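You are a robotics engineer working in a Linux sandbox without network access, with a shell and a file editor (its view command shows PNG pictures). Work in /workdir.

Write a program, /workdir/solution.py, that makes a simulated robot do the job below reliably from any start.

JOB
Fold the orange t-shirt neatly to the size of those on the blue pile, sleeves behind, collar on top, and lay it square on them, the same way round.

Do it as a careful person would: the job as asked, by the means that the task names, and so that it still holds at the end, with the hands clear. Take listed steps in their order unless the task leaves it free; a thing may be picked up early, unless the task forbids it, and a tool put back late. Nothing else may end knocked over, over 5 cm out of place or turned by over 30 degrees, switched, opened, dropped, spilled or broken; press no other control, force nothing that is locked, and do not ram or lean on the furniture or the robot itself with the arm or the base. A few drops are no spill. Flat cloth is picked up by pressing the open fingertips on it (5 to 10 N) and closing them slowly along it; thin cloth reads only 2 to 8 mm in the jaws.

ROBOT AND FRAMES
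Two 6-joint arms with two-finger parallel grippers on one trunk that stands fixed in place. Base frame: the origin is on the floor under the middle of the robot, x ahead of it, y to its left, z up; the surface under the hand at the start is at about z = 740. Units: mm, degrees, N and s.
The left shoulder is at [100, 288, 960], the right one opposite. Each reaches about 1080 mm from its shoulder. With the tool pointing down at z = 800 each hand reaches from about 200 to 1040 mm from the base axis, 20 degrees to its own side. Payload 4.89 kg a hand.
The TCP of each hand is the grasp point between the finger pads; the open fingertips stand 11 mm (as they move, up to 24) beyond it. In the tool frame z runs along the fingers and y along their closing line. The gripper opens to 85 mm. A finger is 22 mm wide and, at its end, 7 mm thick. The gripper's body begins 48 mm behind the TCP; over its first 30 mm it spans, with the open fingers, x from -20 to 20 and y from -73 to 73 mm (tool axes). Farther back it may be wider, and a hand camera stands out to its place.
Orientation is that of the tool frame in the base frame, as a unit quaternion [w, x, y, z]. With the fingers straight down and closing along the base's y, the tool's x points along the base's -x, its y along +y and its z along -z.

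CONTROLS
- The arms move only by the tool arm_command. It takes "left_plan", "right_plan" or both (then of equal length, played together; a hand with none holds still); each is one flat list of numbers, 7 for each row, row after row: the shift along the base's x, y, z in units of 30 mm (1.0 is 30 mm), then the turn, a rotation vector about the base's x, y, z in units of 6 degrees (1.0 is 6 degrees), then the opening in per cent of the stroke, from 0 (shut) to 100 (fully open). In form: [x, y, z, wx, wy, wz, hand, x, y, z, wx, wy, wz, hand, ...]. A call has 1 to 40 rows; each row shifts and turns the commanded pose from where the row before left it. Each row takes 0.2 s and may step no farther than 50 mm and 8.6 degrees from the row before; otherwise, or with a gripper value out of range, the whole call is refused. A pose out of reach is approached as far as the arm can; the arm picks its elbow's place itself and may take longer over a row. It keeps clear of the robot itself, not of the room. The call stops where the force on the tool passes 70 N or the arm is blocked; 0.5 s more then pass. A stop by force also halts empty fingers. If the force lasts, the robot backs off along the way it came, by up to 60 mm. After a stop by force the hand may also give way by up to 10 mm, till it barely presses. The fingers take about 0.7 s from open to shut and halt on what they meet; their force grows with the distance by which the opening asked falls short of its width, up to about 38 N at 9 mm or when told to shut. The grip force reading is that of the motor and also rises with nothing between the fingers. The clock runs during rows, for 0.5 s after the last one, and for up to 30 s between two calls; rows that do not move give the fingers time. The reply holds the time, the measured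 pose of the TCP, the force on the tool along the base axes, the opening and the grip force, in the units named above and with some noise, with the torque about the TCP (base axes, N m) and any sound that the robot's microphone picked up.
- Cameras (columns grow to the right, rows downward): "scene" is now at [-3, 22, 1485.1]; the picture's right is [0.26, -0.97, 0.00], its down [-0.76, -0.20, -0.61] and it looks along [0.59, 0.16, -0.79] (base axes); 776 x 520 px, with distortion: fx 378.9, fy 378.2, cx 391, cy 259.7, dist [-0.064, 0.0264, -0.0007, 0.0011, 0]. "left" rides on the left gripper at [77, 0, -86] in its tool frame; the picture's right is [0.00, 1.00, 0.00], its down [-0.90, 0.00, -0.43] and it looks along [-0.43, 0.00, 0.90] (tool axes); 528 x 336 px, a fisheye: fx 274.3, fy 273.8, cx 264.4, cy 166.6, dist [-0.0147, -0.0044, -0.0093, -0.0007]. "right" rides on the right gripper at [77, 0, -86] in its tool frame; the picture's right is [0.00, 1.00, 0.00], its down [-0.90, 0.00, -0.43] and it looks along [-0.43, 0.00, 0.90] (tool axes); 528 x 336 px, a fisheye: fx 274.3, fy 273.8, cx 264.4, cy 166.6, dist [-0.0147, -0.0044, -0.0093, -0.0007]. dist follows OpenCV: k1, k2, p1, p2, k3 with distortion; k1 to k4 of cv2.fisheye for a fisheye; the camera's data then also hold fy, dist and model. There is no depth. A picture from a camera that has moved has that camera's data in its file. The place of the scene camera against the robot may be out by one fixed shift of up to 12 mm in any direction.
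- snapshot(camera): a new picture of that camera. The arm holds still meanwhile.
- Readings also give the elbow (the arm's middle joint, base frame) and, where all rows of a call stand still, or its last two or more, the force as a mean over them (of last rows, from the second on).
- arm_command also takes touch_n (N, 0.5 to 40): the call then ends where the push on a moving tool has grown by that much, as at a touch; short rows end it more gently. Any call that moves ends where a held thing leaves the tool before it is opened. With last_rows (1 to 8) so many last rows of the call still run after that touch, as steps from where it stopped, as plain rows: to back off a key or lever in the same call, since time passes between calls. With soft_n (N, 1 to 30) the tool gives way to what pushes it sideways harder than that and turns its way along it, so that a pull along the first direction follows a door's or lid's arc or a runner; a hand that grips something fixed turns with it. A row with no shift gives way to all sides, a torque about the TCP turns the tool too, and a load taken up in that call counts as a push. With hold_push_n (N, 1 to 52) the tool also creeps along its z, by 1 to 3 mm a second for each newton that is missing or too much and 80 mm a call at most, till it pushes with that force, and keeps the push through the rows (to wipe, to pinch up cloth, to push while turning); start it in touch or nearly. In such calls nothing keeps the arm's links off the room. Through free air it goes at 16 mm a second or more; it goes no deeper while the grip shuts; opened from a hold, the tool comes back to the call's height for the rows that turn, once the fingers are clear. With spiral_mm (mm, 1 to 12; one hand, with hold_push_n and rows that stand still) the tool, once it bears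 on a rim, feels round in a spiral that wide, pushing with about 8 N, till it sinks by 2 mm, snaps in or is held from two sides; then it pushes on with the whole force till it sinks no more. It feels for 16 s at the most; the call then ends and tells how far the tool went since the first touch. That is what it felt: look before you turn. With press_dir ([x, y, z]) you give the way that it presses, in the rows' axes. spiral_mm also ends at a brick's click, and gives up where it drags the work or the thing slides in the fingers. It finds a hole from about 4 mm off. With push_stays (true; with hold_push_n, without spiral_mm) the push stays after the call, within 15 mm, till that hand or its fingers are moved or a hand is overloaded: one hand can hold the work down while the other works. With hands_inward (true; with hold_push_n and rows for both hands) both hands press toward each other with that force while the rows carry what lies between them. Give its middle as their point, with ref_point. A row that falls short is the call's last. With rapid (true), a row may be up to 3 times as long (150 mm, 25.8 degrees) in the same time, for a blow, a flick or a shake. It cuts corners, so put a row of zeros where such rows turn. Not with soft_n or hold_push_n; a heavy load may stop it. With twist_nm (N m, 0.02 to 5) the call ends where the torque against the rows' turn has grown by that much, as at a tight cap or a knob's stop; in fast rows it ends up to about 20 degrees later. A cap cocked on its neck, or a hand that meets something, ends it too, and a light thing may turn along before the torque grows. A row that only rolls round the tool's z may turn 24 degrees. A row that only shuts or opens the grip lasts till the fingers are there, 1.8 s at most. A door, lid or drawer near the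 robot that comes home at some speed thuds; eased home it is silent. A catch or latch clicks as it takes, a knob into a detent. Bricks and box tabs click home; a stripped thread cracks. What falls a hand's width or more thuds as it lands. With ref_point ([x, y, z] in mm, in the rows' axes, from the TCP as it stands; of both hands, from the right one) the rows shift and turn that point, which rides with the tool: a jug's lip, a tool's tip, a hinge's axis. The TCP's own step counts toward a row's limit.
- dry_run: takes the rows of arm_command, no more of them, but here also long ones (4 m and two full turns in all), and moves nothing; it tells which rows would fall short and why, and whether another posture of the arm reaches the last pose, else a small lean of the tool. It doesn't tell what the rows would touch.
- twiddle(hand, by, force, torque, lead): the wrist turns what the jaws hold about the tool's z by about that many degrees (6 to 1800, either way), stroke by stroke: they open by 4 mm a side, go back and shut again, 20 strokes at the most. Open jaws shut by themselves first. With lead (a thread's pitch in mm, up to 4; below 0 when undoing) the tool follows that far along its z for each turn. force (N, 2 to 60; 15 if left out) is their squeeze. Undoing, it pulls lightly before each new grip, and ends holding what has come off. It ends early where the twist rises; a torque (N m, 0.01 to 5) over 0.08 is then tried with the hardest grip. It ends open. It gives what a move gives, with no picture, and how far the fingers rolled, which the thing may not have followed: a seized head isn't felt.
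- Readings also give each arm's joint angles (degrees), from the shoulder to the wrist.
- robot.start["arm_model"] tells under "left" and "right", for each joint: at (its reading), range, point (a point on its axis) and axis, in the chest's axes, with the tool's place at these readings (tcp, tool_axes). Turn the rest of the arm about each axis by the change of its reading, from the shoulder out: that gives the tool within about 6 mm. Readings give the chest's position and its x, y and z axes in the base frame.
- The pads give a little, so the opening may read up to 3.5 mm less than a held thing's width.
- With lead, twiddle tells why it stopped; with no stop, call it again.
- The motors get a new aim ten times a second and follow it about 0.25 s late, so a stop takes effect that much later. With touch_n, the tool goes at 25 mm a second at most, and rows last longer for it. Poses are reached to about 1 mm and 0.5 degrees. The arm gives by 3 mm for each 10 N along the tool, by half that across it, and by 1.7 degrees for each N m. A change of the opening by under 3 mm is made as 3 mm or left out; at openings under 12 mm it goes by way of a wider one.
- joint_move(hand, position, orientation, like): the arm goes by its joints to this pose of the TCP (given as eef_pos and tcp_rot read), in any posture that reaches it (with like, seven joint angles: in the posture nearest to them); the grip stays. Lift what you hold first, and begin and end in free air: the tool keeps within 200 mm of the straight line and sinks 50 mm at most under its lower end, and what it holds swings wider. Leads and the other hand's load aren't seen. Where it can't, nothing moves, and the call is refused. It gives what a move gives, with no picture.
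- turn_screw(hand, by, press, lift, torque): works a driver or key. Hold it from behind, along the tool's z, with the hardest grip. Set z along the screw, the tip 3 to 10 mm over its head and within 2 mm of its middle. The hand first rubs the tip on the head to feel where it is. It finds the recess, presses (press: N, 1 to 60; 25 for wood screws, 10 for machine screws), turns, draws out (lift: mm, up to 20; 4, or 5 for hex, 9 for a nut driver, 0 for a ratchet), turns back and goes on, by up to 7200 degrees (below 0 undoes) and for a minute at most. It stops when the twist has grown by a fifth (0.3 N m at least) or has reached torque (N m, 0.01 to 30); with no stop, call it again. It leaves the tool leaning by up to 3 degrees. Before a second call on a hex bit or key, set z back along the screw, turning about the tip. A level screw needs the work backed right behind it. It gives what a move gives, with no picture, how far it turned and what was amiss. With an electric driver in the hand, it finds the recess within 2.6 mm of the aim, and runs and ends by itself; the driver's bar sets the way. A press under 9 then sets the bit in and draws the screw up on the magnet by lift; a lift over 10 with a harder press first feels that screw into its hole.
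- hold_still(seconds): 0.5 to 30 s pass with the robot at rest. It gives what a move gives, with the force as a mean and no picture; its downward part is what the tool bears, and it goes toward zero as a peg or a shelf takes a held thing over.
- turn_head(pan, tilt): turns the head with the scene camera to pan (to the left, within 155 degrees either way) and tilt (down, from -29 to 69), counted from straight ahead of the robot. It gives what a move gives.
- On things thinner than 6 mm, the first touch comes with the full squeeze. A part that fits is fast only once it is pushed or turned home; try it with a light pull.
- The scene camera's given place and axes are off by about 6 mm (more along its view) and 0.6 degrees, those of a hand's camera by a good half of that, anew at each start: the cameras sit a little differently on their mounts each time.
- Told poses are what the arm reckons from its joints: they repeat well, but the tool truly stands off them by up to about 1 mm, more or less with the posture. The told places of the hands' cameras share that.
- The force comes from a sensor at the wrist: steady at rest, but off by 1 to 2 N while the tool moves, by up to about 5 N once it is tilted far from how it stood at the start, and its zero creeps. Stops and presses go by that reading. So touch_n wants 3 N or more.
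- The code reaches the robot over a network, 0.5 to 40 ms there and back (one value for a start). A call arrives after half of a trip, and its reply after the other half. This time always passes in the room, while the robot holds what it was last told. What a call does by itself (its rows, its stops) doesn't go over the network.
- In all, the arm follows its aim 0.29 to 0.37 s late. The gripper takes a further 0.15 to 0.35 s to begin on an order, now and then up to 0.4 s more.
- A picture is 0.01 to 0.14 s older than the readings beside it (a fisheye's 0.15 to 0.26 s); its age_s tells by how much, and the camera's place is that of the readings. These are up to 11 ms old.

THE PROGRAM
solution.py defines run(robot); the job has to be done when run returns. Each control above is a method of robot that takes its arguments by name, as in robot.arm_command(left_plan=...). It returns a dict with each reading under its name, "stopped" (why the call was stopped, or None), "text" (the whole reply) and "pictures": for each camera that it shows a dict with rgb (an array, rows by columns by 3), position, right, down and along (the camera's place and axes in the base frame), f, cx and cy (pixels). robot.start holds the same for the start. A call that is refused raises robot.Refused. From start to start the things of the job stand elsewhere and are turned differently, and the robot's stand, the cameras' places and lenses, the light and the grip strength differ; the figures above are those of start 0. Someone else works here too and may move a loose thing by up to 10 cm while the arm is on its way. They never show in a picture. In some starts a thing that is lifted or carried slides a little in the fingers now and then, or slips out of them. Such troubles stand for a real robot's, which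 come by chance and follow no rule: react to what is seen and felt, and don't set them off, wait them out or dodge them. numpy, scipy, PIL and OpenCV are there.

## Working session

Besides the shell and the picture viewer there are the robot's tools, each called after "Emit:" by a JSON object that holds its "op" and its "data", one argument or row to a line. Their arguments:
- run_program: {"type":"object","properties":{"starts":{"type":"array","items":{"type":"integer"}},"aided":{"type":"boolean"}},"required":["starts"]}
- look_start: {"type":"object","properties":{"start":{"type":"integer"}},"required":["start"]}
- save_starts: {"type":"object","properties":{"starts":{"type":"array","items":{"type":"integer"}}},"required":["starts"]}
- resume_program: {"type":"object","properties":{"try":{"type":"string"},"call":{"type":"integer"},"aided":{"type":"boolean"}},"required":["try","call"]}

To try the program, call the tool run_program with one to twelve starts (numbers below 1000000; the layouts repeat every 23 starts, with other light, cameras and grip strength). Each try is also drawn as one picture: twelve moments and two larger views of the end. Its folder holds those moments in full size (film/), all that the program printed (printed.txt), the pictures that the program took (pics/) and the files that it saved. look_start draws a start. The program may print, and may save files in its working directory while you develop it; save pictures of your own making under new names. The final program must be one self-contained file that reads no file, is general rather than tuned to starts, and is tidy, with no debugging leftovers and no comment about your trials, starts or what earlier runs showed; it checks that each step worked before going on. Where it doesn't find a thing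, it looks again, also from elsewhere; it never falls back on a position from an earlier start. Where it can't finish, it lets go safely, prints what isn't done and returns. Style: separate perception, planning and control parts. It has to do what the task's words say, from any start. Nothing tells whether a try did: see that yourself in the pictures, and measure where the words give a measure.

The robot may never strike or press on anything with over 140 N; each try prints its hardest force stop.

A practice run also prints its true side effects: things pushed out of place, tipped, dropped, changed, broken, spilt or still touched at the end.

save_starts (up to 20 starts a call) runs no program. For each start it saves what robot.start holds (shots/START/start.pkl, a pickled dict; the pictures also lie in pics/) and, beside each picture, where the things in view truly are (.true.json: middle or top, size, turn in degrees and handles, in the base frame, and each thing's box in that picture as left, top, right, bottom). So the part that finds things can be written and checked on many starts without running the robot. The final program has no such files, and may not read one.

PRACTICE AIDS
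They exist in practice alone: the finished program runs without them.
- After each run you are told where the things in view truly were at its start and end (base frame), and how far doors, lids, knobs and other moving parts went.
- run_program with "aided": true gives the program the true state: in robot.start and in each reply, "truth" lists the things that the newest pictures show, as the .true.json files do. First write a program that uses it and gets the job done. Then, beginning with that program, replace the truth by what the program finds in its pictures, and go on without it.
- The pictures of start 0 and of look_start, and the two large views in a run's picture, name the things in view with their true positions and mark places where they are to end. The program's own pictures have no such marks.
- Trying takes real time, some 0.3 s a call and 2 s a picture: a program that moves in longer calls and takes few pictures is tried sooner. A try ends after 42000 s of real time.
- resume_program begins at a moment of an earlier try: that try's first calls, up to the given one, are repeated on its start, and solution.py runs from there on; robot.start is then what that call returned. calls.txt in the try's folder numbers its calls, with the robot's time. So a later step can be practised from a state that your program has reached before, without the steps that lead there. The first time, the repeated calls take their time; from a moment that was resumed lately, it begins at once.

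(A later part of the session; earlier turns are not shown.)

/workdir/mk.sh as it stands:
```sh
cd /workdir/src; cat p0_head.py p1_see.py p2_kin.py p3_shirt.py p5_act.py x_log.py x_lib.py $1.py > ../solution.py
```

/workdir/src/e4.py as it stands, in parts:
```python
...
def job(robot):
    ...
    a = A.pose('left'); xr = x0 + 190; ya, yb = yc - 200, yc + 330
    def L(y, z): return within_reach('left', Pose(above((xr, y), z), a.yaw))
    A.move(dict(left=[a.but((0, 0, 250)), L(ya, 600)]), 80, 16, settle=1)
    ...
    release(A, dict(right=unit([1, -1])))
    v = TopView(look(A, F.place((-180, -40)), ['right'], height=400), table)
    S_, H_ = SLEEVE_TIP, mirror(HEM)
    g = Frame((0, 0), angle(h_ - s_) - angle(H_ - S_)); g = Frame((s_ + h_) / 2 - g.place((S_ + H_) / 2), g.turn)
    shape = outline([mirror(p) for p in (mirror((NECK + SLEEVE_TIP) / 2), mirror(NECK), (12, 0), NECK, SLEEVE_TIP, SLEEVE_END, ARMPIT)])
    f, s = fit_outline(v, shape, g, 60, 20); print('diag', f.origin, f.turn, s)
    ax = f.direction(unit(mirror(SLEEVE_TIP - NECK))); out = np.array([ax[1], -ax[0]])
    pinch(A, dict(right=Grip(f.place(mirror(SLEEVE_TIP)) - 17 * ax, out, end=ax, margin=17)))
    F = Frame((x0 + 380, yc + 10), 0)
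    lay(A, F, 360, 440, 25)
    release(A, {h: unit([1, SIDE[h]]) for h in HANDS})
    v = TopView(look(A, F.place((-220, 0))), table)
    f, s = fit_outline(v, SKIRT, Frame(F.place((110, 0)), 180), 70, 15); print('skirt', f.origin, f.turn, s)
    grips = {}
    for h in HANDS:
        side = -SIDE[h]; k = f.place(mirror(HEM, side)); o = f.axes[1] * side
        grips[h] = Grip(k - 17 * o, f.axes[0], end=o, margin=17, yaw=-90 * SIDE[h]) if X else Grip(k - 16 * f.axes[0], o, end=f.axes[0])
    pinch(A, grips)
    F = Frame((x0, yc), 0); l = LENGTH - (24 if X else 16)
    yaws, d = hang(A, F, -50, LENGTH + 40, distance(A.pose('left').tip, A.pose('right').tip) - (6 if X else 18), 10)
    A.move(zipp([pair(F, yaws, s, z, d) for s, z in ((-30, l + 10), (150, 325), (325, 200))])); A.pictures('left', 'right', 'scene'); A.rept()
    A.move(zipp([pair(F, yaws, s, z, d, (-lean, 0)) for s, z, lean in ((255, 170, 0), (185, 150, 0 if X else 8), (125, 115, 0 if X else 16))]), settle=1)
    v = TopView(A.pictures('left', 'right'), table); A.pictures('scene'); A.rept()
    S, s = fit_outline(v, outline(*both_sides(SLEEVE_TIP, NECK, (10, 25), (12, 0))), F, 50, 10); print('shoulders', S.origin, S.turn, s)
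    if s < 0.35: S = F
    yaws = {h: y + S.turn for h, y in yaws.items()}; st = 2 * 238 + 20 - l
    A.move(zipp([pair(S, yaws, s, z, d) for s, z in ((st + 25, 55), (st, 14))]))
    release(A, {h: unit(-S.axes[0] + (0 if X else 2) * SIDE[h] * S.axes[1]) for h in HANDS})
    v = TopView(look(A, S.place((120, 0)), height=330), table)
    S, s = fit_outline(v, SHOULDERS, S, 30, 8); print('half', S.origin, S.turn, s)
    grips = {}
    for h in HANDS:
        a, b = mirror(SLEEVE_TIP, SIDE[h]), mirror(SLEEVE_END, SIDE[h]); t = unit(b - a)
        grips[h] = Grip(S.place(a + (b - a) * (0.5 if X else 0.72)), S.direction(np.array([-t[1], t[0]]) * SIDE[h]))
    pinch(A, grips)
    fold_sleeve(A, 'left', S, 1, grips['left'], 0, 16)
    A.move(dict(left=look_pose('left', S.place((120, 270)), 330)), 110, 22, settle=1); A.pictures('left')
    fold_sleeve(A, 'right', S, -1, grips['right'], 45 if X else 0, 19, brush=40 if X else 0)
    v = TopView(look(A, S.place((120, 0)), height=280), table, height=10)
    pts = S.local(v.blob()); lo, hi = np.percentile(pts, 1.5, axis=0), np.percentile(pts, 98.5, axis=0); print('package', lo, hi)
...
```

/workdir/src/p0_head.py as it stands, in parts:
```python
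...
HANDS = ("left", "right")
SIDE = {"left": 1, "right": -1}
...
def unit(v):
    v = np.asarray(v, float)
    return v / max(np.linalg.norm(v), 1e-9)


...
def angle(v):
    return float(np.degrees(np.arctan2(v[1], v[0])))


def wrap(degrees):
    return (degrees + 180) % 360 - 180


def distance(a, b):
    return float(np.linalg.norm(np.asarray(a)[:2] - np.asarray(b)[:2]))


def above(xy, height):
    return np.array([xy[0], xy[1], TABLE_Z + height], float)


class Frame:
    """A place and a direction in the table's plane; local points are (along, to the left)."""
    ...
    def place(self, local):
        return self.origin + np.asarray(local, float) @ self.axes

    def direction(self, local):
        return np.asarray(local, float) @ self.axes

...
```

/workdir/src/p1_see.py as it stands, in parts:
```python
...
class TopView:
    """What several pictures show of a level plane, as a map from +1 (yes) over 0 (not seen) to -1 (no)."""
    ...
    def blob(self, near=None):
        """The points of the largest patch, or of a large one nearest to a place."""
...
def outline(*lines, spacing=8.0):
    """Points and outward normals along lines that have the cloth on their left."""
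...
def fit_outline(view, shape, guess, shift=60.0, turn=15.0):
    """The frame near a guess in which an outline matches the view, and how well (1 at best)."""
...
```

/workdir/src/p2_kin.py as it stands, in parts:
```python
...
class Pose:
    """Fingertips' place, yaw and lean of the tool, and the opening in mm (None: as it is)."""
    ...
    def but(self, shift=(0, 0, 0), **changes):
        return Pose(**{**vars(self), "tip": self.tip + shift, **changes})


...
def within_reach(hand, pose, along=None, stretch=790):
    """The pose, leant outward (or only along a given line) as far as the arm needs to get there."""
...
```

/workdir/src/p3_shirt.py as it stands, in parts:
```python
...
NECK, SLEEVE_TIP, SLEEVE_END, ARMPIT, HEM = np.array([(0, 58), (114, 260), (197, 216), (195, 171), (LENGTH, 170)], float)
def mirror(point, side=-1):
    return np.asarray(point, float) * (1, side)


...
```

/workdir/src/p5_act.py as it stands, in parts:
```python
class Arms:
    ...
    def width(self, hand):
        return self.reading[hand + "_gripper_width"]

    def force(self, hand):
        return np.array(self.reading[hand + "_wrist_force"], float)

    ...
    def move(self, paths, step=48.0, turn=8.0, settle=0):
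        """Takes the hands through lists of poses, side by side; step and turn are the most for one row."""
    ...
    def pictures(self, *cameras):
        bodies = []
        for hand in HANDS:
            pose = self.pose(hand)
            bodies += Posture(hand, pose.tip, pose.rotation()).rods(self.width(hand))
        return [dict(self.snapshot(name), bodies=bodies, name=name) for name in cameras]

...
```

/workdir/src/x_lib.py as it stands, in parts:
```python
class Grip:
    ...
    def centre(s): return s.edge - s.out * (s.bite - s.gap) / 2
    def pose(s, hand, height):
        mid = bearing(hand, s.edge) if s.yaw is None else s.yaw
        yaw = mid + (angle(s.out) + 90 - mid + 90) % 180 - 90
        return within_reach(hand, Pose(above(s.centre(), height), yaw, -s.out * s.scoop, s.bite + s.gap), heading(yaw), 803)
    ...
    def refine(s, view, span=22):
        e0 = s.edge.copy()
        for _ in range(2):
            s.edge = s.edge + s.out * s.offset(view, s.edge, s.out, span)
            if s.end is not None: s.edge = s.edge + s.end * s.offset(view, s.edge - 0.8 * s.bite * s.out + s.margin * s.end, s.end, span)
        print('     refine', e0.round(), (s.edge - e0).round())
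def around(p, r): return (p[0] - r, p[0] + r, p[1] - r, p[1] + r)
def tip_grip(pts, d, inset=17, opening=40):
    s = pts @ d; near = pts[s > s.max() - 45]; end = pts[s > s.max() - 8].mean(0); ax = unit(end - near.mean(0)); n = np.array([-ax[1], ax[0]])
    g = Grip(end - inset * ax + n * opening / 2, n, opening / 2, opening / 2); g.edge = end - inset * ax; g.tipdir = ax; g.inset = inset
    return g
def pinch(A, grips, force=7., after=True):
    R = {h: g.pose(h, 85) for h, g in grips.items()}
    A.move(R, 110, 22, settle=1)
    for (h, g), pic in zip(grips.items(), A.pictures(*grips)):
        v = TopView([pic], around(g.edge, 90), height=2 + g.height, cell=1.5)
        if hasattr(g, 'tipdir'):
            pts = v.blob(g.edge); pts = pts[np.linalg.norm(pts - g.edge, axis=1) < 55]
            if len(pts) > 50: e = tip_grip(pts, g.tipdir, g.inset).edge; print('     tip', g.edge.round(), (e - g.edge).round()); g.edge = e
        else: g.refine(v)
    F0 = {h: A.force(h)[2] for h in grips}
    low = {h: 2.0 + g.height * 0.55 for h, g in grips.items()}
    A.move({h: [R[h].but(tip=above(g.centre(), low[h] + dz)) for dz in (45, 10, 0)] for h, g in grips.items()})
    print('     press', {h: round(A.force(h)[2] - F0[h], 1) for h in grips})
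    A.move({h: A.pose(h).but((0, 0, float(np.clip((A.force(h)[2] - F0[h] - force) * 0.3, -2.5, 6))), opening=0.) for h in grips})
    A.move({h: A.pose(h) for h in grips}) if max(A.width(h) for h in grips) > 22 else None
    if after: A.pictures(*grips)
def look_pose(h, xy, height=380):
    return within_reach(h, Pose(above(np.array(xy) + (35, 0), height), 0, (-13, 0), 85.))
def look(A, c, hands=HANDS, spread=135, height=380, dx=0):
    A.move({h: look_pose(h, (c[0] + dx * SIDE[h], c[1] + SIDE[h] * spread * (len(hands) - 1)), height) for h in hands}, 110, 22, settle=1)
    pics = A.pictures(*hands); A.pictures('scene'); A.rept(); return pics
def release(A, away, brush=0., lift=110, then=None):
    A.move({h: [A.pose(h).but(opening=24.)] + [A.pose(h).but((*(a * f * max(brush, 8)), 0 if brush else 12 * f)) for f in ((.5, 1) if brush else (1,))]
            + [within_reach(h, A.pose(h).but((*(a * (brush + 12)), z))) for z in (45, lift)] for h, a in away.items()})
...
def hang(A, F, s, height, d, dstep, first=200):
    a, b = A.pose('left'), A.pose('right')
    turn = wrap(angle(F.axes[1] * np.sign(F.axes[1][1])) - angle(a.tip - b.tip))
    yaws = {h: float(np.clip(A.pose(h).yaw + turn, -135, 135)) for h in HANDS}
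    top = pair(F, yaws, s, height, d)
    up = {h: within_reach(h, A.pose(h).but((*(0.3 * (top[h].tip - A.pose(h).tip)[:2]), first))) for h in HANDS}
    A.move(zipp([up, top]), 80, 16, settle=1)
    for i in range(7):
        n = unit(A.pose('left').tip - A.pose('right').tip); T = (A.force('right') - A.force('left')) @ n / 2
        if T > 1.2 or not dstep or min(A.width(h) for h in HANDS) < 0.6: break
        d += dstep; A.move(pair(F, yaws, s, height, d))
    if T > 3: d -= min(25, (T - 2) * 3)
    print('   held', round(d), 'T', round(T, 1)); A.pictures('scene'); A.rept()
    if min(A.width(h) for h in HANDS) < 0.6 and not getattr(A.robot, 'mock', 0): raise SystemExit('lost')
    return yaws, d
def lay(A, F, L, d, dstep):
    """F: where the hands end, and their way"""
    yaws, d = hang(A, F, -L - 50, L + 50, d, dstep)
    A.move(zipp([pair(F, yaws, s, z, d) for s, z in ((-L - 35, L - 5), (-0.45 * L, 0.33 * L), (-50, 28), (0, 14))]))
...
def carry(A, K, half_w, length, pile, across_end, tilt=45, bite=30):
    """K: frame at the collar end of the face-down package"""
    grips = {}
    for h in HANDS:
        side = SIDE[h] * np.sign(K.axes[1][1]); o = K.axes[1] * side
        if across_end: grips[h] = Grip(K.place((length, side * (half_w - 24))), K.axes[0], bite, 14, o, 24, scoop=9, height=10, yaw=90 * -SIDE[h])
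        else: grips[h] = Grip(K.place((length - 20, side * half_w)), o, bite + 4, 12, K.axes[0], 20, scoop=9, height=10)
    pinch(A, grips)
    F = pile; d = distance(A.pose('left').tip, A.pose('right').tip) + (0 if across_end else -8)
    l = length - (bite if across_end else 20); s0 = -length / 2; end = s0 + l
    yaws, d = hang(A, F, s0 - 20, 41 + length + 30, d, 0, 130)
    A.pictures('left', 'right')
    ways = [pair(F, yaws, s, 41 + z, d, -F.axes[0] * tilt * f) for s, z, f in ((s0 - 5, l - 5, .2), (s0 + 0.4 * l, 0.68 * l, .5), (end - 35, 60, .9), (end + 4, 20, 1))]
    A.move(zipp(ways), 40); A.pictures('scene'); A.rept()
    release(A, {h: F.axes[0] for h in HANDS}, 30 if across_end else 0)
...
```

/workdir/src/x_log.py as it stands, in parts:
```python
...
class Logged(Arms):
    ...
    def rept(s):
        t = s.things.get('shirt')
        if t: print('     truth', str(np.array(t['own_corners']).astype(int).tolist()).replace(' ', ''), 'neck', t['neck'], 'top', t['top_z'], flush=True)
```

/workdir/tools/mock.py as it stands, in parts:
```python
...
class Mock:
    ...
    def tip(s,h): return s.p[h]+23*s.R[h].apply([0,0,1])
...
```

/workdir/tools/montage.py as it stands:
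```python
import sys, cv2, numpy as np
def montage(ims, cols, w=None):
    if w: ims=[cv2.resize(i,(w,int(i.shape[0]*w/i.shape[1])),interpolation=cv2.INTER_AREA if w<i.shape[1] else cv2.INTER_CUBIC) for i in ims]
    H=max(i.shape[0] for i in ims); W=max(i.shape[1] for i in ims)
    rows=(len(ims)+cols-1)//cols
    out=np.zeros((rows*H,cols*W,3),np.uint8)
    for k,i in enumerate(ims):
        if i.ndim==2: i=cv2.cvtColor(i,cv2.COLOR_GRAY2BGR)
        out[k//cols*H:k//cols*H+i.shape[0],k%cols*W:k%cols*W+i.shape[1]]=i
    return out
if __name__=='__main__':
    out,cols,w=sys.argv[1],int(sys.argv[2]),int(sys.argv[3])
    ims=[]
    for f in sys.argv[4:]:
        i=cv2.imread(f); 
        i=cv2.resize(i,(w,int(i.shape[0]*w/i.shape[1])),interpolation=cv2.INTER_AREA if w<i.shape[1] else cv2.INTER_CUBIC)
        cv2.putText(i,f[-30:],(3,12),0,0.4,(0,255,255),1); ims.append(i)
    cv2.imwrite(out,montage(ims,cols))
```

View /workdir/view/a.png

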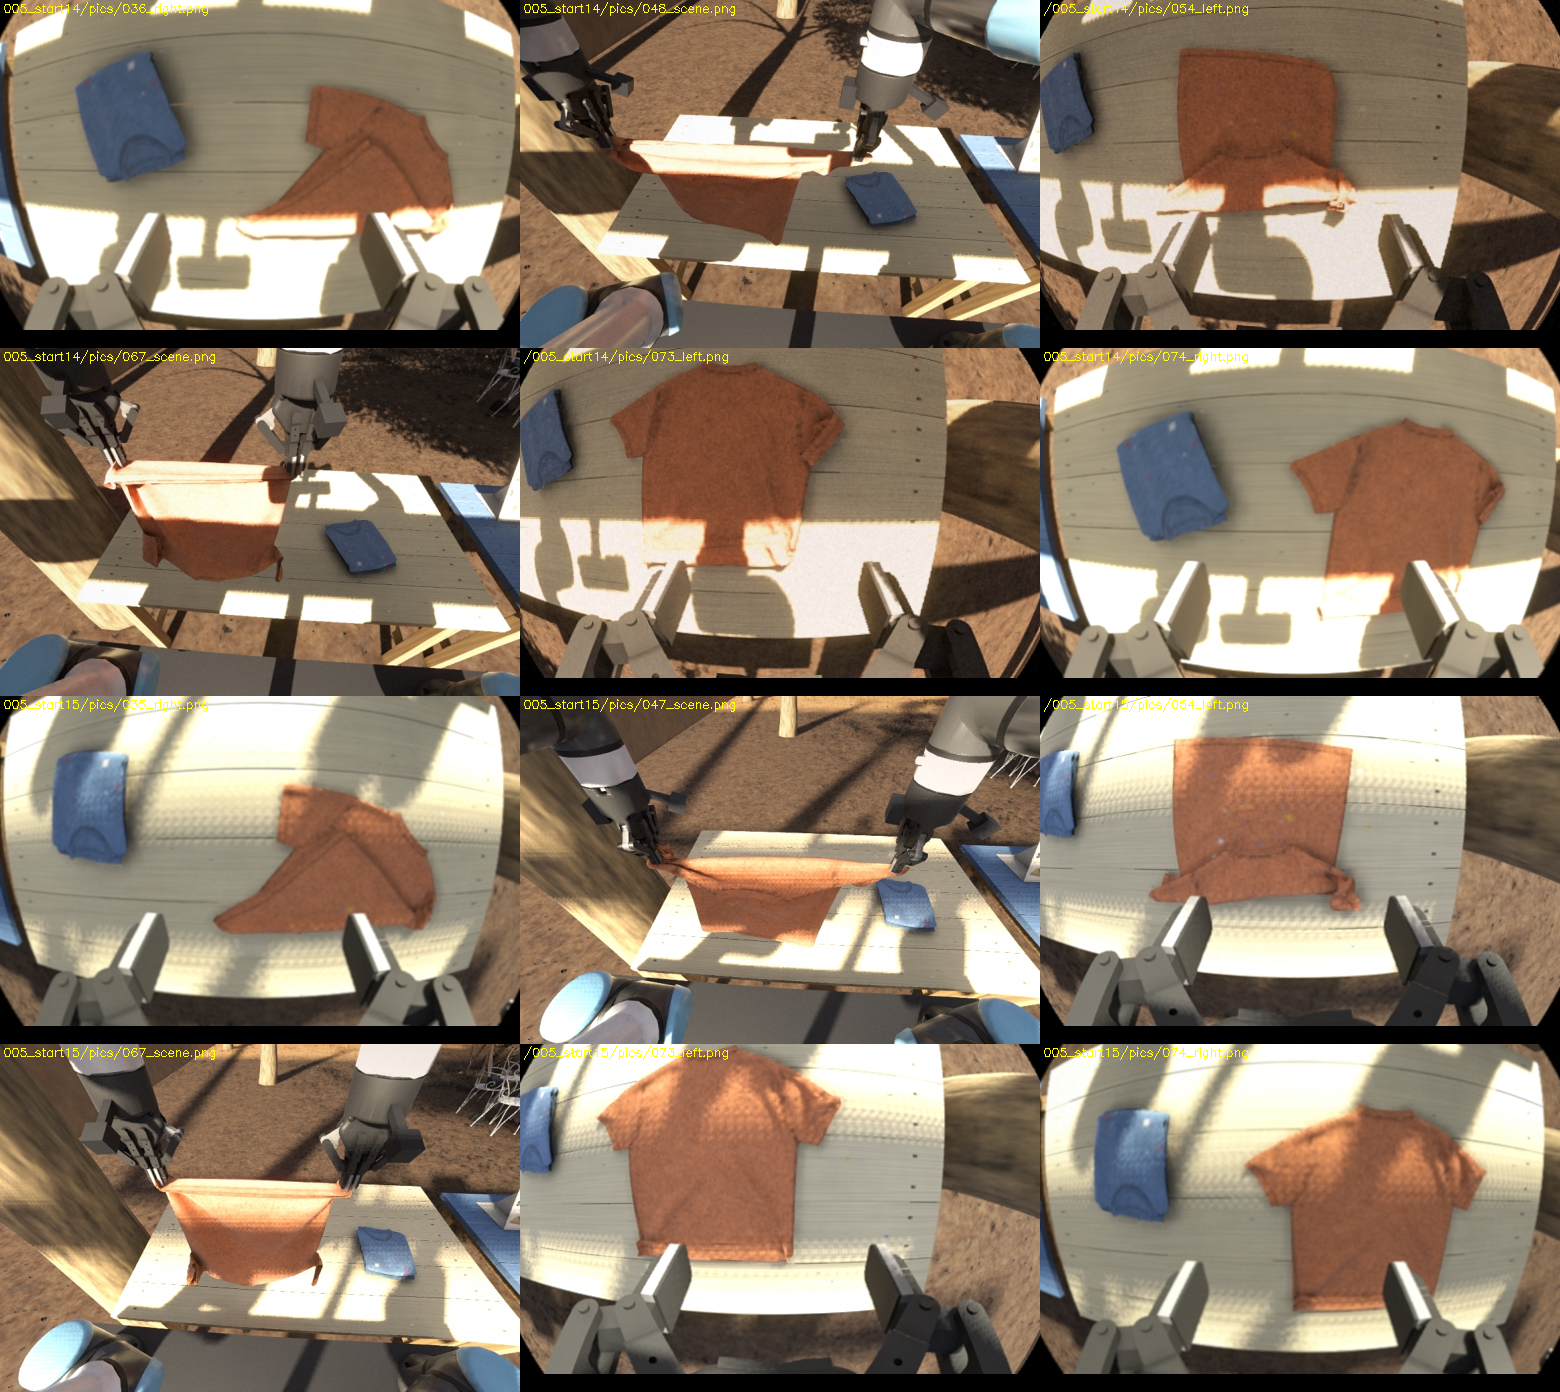

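```bash
cd /workdir && python - <<'E'
s=open('src/x_lib.py').read()
old=s[s.index("def pinch("):s.index("def look_pose")]
new='''TWIST = {}
def pinch(A, grips, force=7., after=True, tries=2):
    R = {h: g.pose(h, 85) for h, g in grips.items()}
    A.move(R, 110, 22, settle=1)
    for (h, g), pic in zip(grips.items(), A.pictures(*grips)):
        v = TopView([pic], around(g.edge, 90), height=2 + g.height, cell=1.5)
        if hasattr(g, 'tipdir'):
            pts = v.blob(g.edge); pts = pts[np.linalg.norm(pts - g.edge, axis=1) < 55]
            if len(pts) > 50: e = tip_grip(pts, g.tipdir, g.inset).edge; print('     tip', g.edge.round(), (e - g.edge).round()); g.edge = e
        else: g.refine(v)
        if hasattr(g, 'axis'): TWIST[h] = R[h].yaw - angle(g.axis)
    F0 = {h: A.force(h)[2] for h in grips}
    low = {h: 2.0 + g.height * 0.55 - (2 - tries) for h, g in grips.items()}
    A.move({h: [R[h].but(tip=above(g.centre(), low[h] + dz)) for dz in (45, 10, 0)] for h, g in grips.items()})
    print('     press', {h: round(A.force(h)[2] - F0[h], 1) for h in grips})
    A.move({h: A.pose(h).but((0, 0, float(np.clip((A.force(h)[2] - F0[h] - force) * 0.3, -2.5 - 0.2 * grips[h].height, 6))), opening=0.) for h in grips})
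    A.move({h: A.pose(h) for h in grips}) if max(A.width(h) for h in grips) > 22 else None
    if after: A.pictures(*grips)
    missed = {h: g for h, g in grips.items() if A.width(h) < 0.6}
    if missed and not tries: stop(A, 'missed')
    if missed and tries:
        A.move({h: A.pose(h).but((0, 0, 60), opening=30.) for h in missed}, 60)
        for g in missed.values(): g.bite += 8 * (not hasattr(g, 'tipdir'))
        pinch(A, missed, force, after, tries - 1)
def stop(A, why):
    print('STOP', why)
    if type(A.robot).__name__ != 'Mock': raise SystemExit(why)
def with_axis(g, axis): g.axis = np.array(axis); return g
def yaw_for(A, h, axis):
    y = A.pose(h).yaw; return float(np.clip(y + wrap(TWIST[h] + angle(axis) - y), -140, 140))
'''
s=s.replace(old,new)
s=s.replace("g.tipdir = ax;","g.tipdir = g.axis = ax;")
s=s.replace("""    turn = wrap(angle(F.axes[1] * np.sign(F.axes[1][1])) - angle(a.tip - b.tip))
    yaws = {h: float(np.clip(A.pose(h).yaw + turn, -135, 135)) for h in HANDS}
""","""    yaws = {h: yaw_for(A, h, F.axes[1] * np.sign(F.axes[1][1]) * SIDE[h]) for h in HANDS}
""")
s=s.replace("""    if min(A.width(h) for h in HANDS) < 0.6 and not getattr(A.robot, 'mock', 0): raise SystemExit('lost')
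""","""    if min(A.width(h) for h in HANDS) < 0.6: stop(A, 'lost')
""")
s=s.replace("""    pinch(A, grips)
    F = pile;""","""        grips[h].axis = o
    pinch(A, grips)
    F = pile;""")
open('src/x_lib.py','w').write(s)
s=open('src/e4.py').read()
old=s[s.index("    def L(y, z)"):s.index("    F = Frame((x0 + 380, yc + 10), 0)")]
new='''    yaw = yaw_for(A, 'left', (0, 1))
    def L(y, z): return within_reach('left', Pose(above((xr, y), z), yaw))
    A.move(dict(left=[a.but((0, 0, 250)), L(ya, 600)]), 80, 16, settle=1)
    A.move(dict(left=[L(ya + 15, 500), L(ya + 370, 130), L(yb, 20)], right=[None, None, look_pose('right', (xr, ya + 60), 330)]), 48, 16, settle=1)
    pts = TopView(A.pictures('right'), table, height=4).blob(); A.rept()
    pinch(A, dict(right=tip_grip(pts, np.array([0, -1.]))))
    F = Frame((x0 + 40, yc + 20), 180)
    lay(A, F, 320, max(430, distance(A.pose('left').tip, A.pose('right').tip) - 30), 25)
    s_, h_ = A.pose('left').tip[:2], A.pose('right').tip[:2]
    release(A, dict(right=unit([-1, -1])))
    v = TopView(look(A, F.place((-190, 60)), ['right'], height=400), table)
    S_, H_ = mirror(SLEEVE_TIP), HEM
    g = Frame((0, 0), angle(h_ - s_) - angle(H_ - S_)); g = Frame((s_ + h_) / 2 - g.place((S_ + H_) / 2), g.turn)
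    shape = outline([ARMPIT, SLEEVE_END, SLEEVE_TIP, NECK, (12, 0), mirror(NECK), mirror((NECK + SLEEVE_TIP) / 2)])
    f, s = fit_outline(v, shape, g, 60, 20); print('diag', f.origin, f.turn, s)
    ax = f.direction(unit(SLEEVE_TIP - NECK)); out = np.array([-ax[1], ax[0]]); tip = f.place(SLEEVE_TIP)
    k = np.array(A.things['shirt']['own_corners'][2][:2]); print('c2', tip, k)
    if distance(k, tip) > 35: tip = k
    pinch(A, dict(right=with_axis(Grip(tip - 17 * ax, out, end=ax, margin=17), ax)))
'''
s=s.replace(old,new)
s=s.replace("""print('skirt', f.origin, f.turn, s)
""","""print('skirt', f.origin, f.turn, s)
    if s < 0.35: stop(A, 'skirt')
""")
s=s.replace("""end=f.axes[0])
    pinch(A, grips)""","""end=f.axes[0])
        grips[h].axis = o
    pinch(A, grips)""")
s=s.replace("""print('half', S.origin, S.turn, s)
""","""print('half', S.origin, S.turn, s)
    if s < 0.3: stop(A, 'half')
""")
open('src/e5.py','w').write(s)
E
sh mk.sh e5; python tools/mock.py 5 | grep -v '^#' | head -60;
```

```text
     truth [[712,12,744],[678,129,744],[564,153,744],[622,-48,742]] neck [568.0, 34.0, 744.0] top 745.0
far [567. 148.] [622.0, -48.0, 742.0]
     tip [576. 129.] [-0. -1.]
     press {'left': np.float64(5.0)}
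     truth [[612,24,742],[612,167,742],[593,485,742],[580,30,742]] neck [582.0, 278.0, 742.0] top 760.0
     tip [617.  33.] [-1.  0.]
     press {'right': np.float64(4.9)}
   held 443 T 11.6
     truth [[810,-14,1110],[788,164,856],[810,453,1054],[781,88,788]] neck [790.0, 342.0, 872.0] top 1110.0
     truth [[435,8,742],[692,166,742],[491,437,742],[757,79,742]] neck [676.0, 343.0, 742.0] top 754.0
diag [683.53502466 348.97266083] -139.909339571924 0.8494833707809448
c2 [763.76173944  76.64992173] [491. 437.]
   !!! 27 arms -11
   !!! 27 arms -46
     refine [488. 454.] [-10.  -2.]
   !!! 29 arms -44
   !!! 29 arms -43
   !!! 29 arms -40
     press {'right': np.float64(4.9)}
   !!! 30 arms -40
   !!! 32 arms -15
   !!! 32 tension 144
   held 415 T 143.9
   !!! 33 tension 144
     truth [[438,149,742],[340,364,795],[370,285,1149],[397,265,742]] neck [389.0, 177.0, 956.0] top 1150.0
   !!! 34 tension 135
     truth [[436,150,742],[513,365,742],[658,247,742],[431,236,742]] neck [611.0, 269.0, 742.0] top 765.0
skirt [870.05002974 152.6811279 ] 180.07062366299294 0.2190696895122528
STOP skirt
     refine [400. 305.] [  0. -25.]
     refine [400.  -1.] [0. 0.]
     press {'left': np.float64(4.9), 'right': np.float64(5.0)}
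   !!! 44 miss right
     refine [400.  -1.] [0. 0.]
     press {'right': np.float64(7.5)}
   !!! 51 miss right
     refine [400.  -1.] [0. 0.]
     press {'right': np.float64(9.9)}
   !!! 57 miss right
STOP missed
   held 275 T 0.0
     truth [[351,327,1111],[357,307,1048],[398,322,787],[353,342,1024]] neck [363.0, 288.0, 924.0] top 1250.0
STOP lost
     truth [[724,335,800],[705,357,742],[413,338,742],[691,369,742]] neck [526.0, 301.0, 742.0] top 940.0
     truth [[561,336,742],[667,362,742],[413,338,742],[675,370,742]] neck [526.0, 301.0, 742.0] top 855.0
shoulders [423.51811249 161.77589991] -11.197792660874805 0.15167023241519928
     truth [[561,335,742],[649,362,742],[413,338,742],[663,368,742]] neck [526.0, 301.0, 742.0] top 766.0
half [385.01502151 189.85694454] 6.280409638838283 0.05694982036948204
STOP half
     refine [514. 443.] [0. 0.]
     refine [566. -30.] [0. 0.]
     press {'left': np.float64(5.0), 'right': np.float64(4.9)}
   !!! 79 miss left
   !!! 79 miss right
     refine [514. 443.] [0. 0.]
     refine [566. -30.] [0. 0.]
     press {'left': np.float64(7.5), 'right': np.float64(7.5)}
   !!! 87 miss left
   !!! 87 miss right
     refine [514. 443.] [0. 0.]
```

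View /workdir/view/mock5.png

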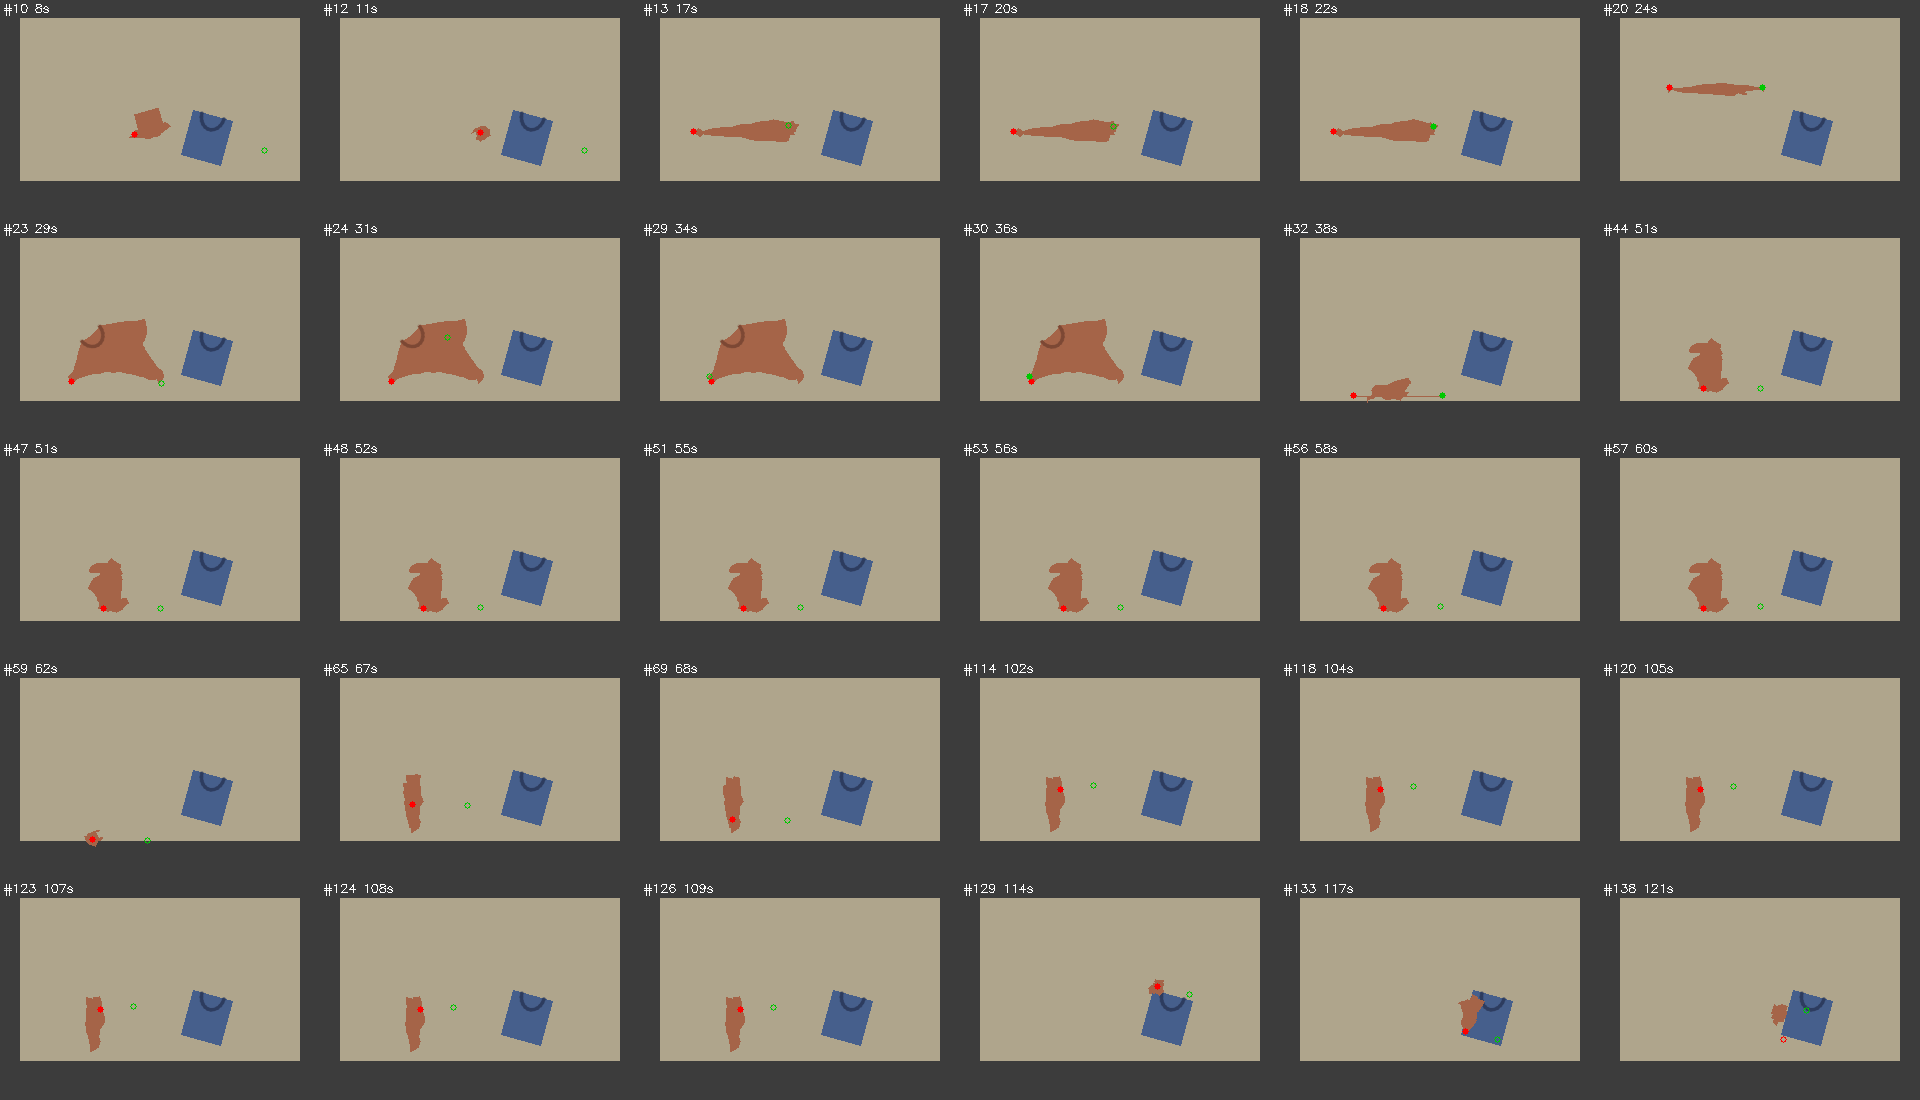

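```bash
cd /workdir && sed -i "s/k = np.array(A.things\['shirt'\]\['own_corners'\]\[2\]\[:2\])/k = np.array(max(A.things['shirt']['own_corners'][2:], key=lambda c: distance(c, s_))[:2])/" src/e5.py && sh mk.sh e5; for n in 5 13; do python tools/mock.py $n | grep -v '^#' | grep -v -E 'refine|press|truth'; done
```

```text
far [567. 148.] [622.0, -48.0, 742.0]
     tip [576. 129.] [-0. -1.]
     tip [617.  33.] [-1.  0.]
   held 443 T 11.6
diag [683.53502466 348.97266083] -139.909339571924 0.8494833707809448
c2 [763.76173944  76.64992173] [757.  79.]
   held 440 T 1.6
skirt [865.50691728 207.32323981] 175.15076800651835 0.8560837507247925
   held 278 T 6.9
shoulders [374.37951542 145.47824182] -1.465663009639539 0.5082194209098816
half [379.53810172 173.70748325] -6.35509401202055 0.39538952708244324
   !!! 67 miss right
   !!! 74 miss right
package [  21.94985837 -126.30179495] [232.02094026 106.4819327 ]
   held 162 T 7.6
END 5 t102 awake67 pics55 along -103.0 109.0 across -92.0 105.0 neck [-92. -20.] issues 2
far [512.  18.] [622.0, -151.0, 745.0]
     tip [526.   1.] [-2.  1.]
     tip [646. -94.] [ 0. -2.]
   held 471 T 17.0
diag [721.83688601 242.86123648] -143.65813307213054 0.8613216876983643
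c2 [784.08690255 -34.12420618] [783. -30.]
   held 440 T 1.6
skirt [913.14131391 101.01763789] 174.6184871324081 0.8314118981361389
   held 320 T 2.9
shoulders [404.50196464 106.40342028] -0.282261022745016 0.8480201363563538
half [403.89107449 108.80399725] -0.27359052610928103 0.7609066963195801
package [  13.90059212 -163.81030052] [246.41747125 163.65497595]
   held 175 T 4.2
END 13 t90 awake60 pics51 along -89.0 104.0 across -103.0 126.0 neck [-53.   3.] issues 0
```

Emit:
{"op": "run_program", "data": {
  "starts": [5,13],
  "aided": true
}}

```text
start 5: the program ran to its end; ended at 110 s after 104 calls; force stops 0; side effects: none; picture: runs/007_start5/film.png
truly, at the start (base frame, mm): orange t-shirt middle [620.0, 49.0, 770.0], its own corners (two of the hem, then the upper outer ends) [[550.0, 91.0, 742.0], [601.0, 25.0, 745.0], [584.0, -30.0, 741.0], [591.0, 150.0, 741.0]], the middle of its top edge [708.0, -2.0, 749.0], 18% lying open; folded t-shirt middle [562.0, -233.0, 771.0], turned -105.0 degrees; folded t-shirt middle [558.0, -244.0, 750.0], turned -107.0 degrees
truly, at the end (base frame, mm): orange t-shirt middle [563.0, -239.0, 789.0], its own corners (two of the hem, then the upper outer ends) [[643.0, -195.0, 783.0], [618.0, -351.0, 784.0], [561.0, -301.0, 782.0], [577.0, -211.0, 782.0]], the middle of its top edge [693.0, -255.0, 772.0], 33% lying open; folded t-shirt middle [562.0, -233.0, 771.0], turned -105.0 degrees; folded t-shirt middle [558.0, -244.0, 750.0], turned -107.0 degrees
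51.0, 742.0] top 766.0
half [361.05209168 160.39758971] 2.0947625465903057 0.5367336869239807
#69 pinch t78.1 W1297  | [504,396,826] F[0.2,-0.3,-0.1] w31.2 | [521,-65,825] F[-0.6,-0.2,-0.2] w31.2
     refine [508. 404.] [-0. -1.]
     refine [525. -72.] [-2.  3.]
#72 pinch t79.7 W1310  | [504,395,743] F[-1.2,0.5,5.4] w31.2 | [519,-61,743] F[-0.5,0.0,1.7] w31.2
     press {'left': np.float64(5.5), 'right': np.float64(1.9)}
#73 pinch t81.3 W1342  | [504,395,744] F[1.2,0.3,1.9] w2.9 | [519,-61,743] F[-0.7,0.1,5.8] w3.5
#76 fold_sleeve t83.3 W1390  | [504,176,754] F[-0.3,1.0,0.8] w2.9 | [519,-61,743] F[-0.6,0.0,5.6] w3.5
#78 release t85.7 W1442  | [530,130,863] F[0.0,-0.3,-0.2] w23.5 | [519,-61,743] F[-0.1,-1.1,5.0] w3.5
#79 job t87.5 W1474  | [506,434,1070] F[-0.7,-0.2,-1.0] w85.1 | [520,-60,743] F[-0.6,-1.0,5.3] w3.5
#81 fold_sleeve t89.5 W1513  | [506,435,1070] F[-0.7,-0.1,-1.1] w85.1 | [504,153,762] F[0.5,-1.3,2.2] w3.3
#83 release t92.1 W1546  | [506,434,1070] F[-0.3,0.2,-1.1] w85.1 | [526,200,841] F[1.1,-0.6,1.3] w24.4
#84 look t93.7 W1549  | [507,430,1069] F[-0.4,0.5,-0.8] w85.1 | [526,193,848] F[1.1,-0.6,1.1] w85.1
     truth [[406,228,777],[426,61,749],[474,170,772],[492,165,752]] neck [375.0, 154.0, 742.0] top 802.0
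package [  20.06997993 -132.78918804] [266.18704094 112.33177541]
#88 pinch t96.4 W1557  | [588,251,824] F[-0.5,0.0,-0.3] w44.4 | [593,87,825] F[-0.3,-0.1,-0.4] w44.4
     refine [596. 251.] [21. 16.]
     refine [602.  87.] [ 28. -11.]
#91 pinch t97.9 W1574  | [610,267,748] F[-0.5,-0.2,0.9] w44.4 | [622,76,748] F[0.4,-0.3,0.6] w44.4
     press {'left': np.float64(1.2), 'right': np.float64(1.0)}
#92 pinch t99.6 W1617  | [609,266,748] F[-1.7,0.4,6.2] w5.3 | [622,76,749] F[-1.6,0.4,6.4] w3.5
#95 hang t102.3 W1680  | [721,-177,1046] F[-0.1,-1.0,0.3] w4.8 | [671,-361,1046] F[0.0,0.1,-0.6] w3.3
   held 190 T 0.5
     truth [[668,-208,848],[649,-353,845],[652,-291,894],[687,-259,926]] neck [686.0, -257.0, 802.0] top 1069.0
#99 carry t105.6 W1752  | [498,-117,801] F[1.1,-1.0,2.0] w4.8 | [447,-301,801] F[1.2,-0.4,1.6] w3.3
     truth [[644,-195,783],[619,-351,784],[561,-301,782],[577,-211,782]] neck [693.0, -255.0, 775.0] top 827.0
#101 release t108.0 W1793  | [457,-106,911] F[0.3,-0.4,0.7] w23.5 | [406,-290,911] F[0.9,-0.4,0.7] w24.0
#102 look t110.1 W1796  | [457,-106,911] F[0.3,-0.3,1.0] w23.5 | [598,-233,1040] F[-0.7,0.2,-0.8] w84.7
     truth [[643,-195,783],[618,-351,784],[561,-301,782],[577,-211,782]] neck [693.0, -255.0, 772.0] top 824.0

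start 13: the program ran to its end; ended at 108 s after 103 calls; force stops 0; side effects: none; picture: runs/007_start13/film.png
truly, at the start (base frame, mm): orange t-shirt middle [591.0, -59.0, 770.0], its own corners (two of the hem, then the upper outer ends) [[513.0, -41.0, 742.0], [581.0, -88.0, 745.0], [582.0, -145.0, 741.0], [533.0, 28.0, 741.0]], the middle of its top edge [691.0, -80.0, 749.0], 18% lying open; folded t-shirt middle [720.0, -325.0, 771.0], turned -92.0 degrees; folded t-shirt middle [718.0, -336.0, 750.0], turned -94.0 degrees
truly, at the end (base frame, mm): orange t-shirt middle [694.0, -309.0, 788.0], its own corners (two of the hem, then the upper outer ends) [[769.0, -258.0, 783.0], [759.0, -418.0, 783.0], [766.0, -447.0, 741.0], [712.0, -313.0, 782.0]], the middle of its top edge [825.0, -228.0, 779.0], 36% lying open; folded t-shirt middle [720.0, -325.0, 771.0], turned -92.0 degrees; folded t-shirt middle [718.0, -336.0, 750.0], turned -94.0 degrees
.0, 99.0, 742.0] top 767.0
half [458.36886592 113.49244206] -6.90533432116132 0.42591509222984314
#68 pinch t76.9 W1458  | [653,312,826] F[0.1,-0.9,0.2] w31.0 | [600,-126,826] F[-0.1,0.2,0.5] w31.7
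     refine [658. 319.] [-5. -7.]
     refine [ 603. -134.] [-4.  9.]
#71 pinch t78.3 W1473  | [650,305,745] F[-1.7,0.6,7.7] w31.3 | [597,-117,743] F[0.6,-0.2,3.2] w31.7
     press {'left': np.float64(7.5), 'right': np.float64(2.7)}
#72 pinch t79.8 W1515  | [649,304,745] F[-1.6,-2.3,8.2] w3.2 | [597,-116,743] F[-0.4,1.6,6.8] w2.5
#75 fold_sleeve t81.8 W1568  | [617,121,753] F[0.2,-0.6,1.7] w2.9 | [597,-116,743] F[-0.5,1.1,6.5] w2.5
#77 release t84.1 W1621  | [637,72,863] F[0.1,-0.5,-0.6] w24.1 | [597,-116,743] F[-0.3,0.9,6.3] w2.5
#78 job t85.8 W1653  | [645,367,1069] F[-1.0,-0.8,-0.1] w85.3 | [597,-116,743] F[-1.6,0.3,7.8] w2.5
#80 fold_sleeve t87.9 W1692  | [645,367,1069] F[-1.2,-0.7,0.1] w85.3 | [612,68,756] F[0.5,-0.3,0.5] w2.2
#82 release t90.2 W1721  | [645,367,1069] F[-1.0,-0.6,0.0] w85.3 | [619,77,867] F[0.0,0.2,-0.2] w24.1
#83 look t91.6 W1723  | [612,234,1020] F[-0.8,0.0,0.5] w85.3 | [612,-35,1020] F[-0.5,0.4,0.1] w85.3
     truth [[496,144,756],[489,-3,765],[585,61,766],[639,167,782]] neck [468.0, 105.0, 742.0] top 786.0
package [  16.66028253 -137.98138772] [254.31910175 107.46805713]
#87 pinch t93.3 W1729  | [686,181,825] F[-0.3,-0.8,-0.1] w46.4 | [663,-7,825] F[-0.1,-0.6,0.0] w46.4
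     refine [688. 193.] [22. -2.]
     refine [662. -18.] [20. -2.]
#90 pinch t94.6 W1745  | [709,180,748] F[0.9,-0.6,0.3] w46.4 | [683,-10,748] F[0.8,-0.5,2.2] w46.4
     press {'left': np.float64(0.4), 'right': np.float64(2.2)}
#91 pinch t96.4 W1794  | [709,179,747] F[-0.8,-2.0,3.6] w6.5 | [684,-10,748] F[0.7,0.3,4.4] w3.2
#94 hang t99.2 W1852  | [862,-238,1047] F[1.5,0.2,-1.1] w6.5 | [855,-422,1047] F[-0.1,0.3,-0.6] w2.9
   held 183 T 0.0
     truth [[806,-277,841],[847,-456,885],[825,-469,859],[821,-337,886]] neck [842.0, -276.0, 797.0] top 1062.0
#98 carry t103.2 W1931  | [621,-230,804] F[2.4,0.4,6.1] w6.5 | [615,-412,801] F[1.2,0.8,0.0] w2.9
     truth [[769,-258,785],[758,-416,783],[766,-447,741],[712,-313,783]] neck [824.0, -228.0, 779.0] top 821.0
#100 release t106.4 W1987  | [609,-230,911] F[1.1,0.1,-0.3] w24.5 | [602,-412,911] F[1.5,0.3,-1.1] w24.1
#101 look t108.3 W1996  | [609,-230,911] F[1.5,0.2,-0.4] w24.5 | [756,-325,1040] F[-0.2,-0.2,0.5] w85.3
     truth [[769,-258,783],[759,-418,783],[766,-447,741],[712,-313,782]] neck [825.0, -228.0, 779.0] top 829.0
```

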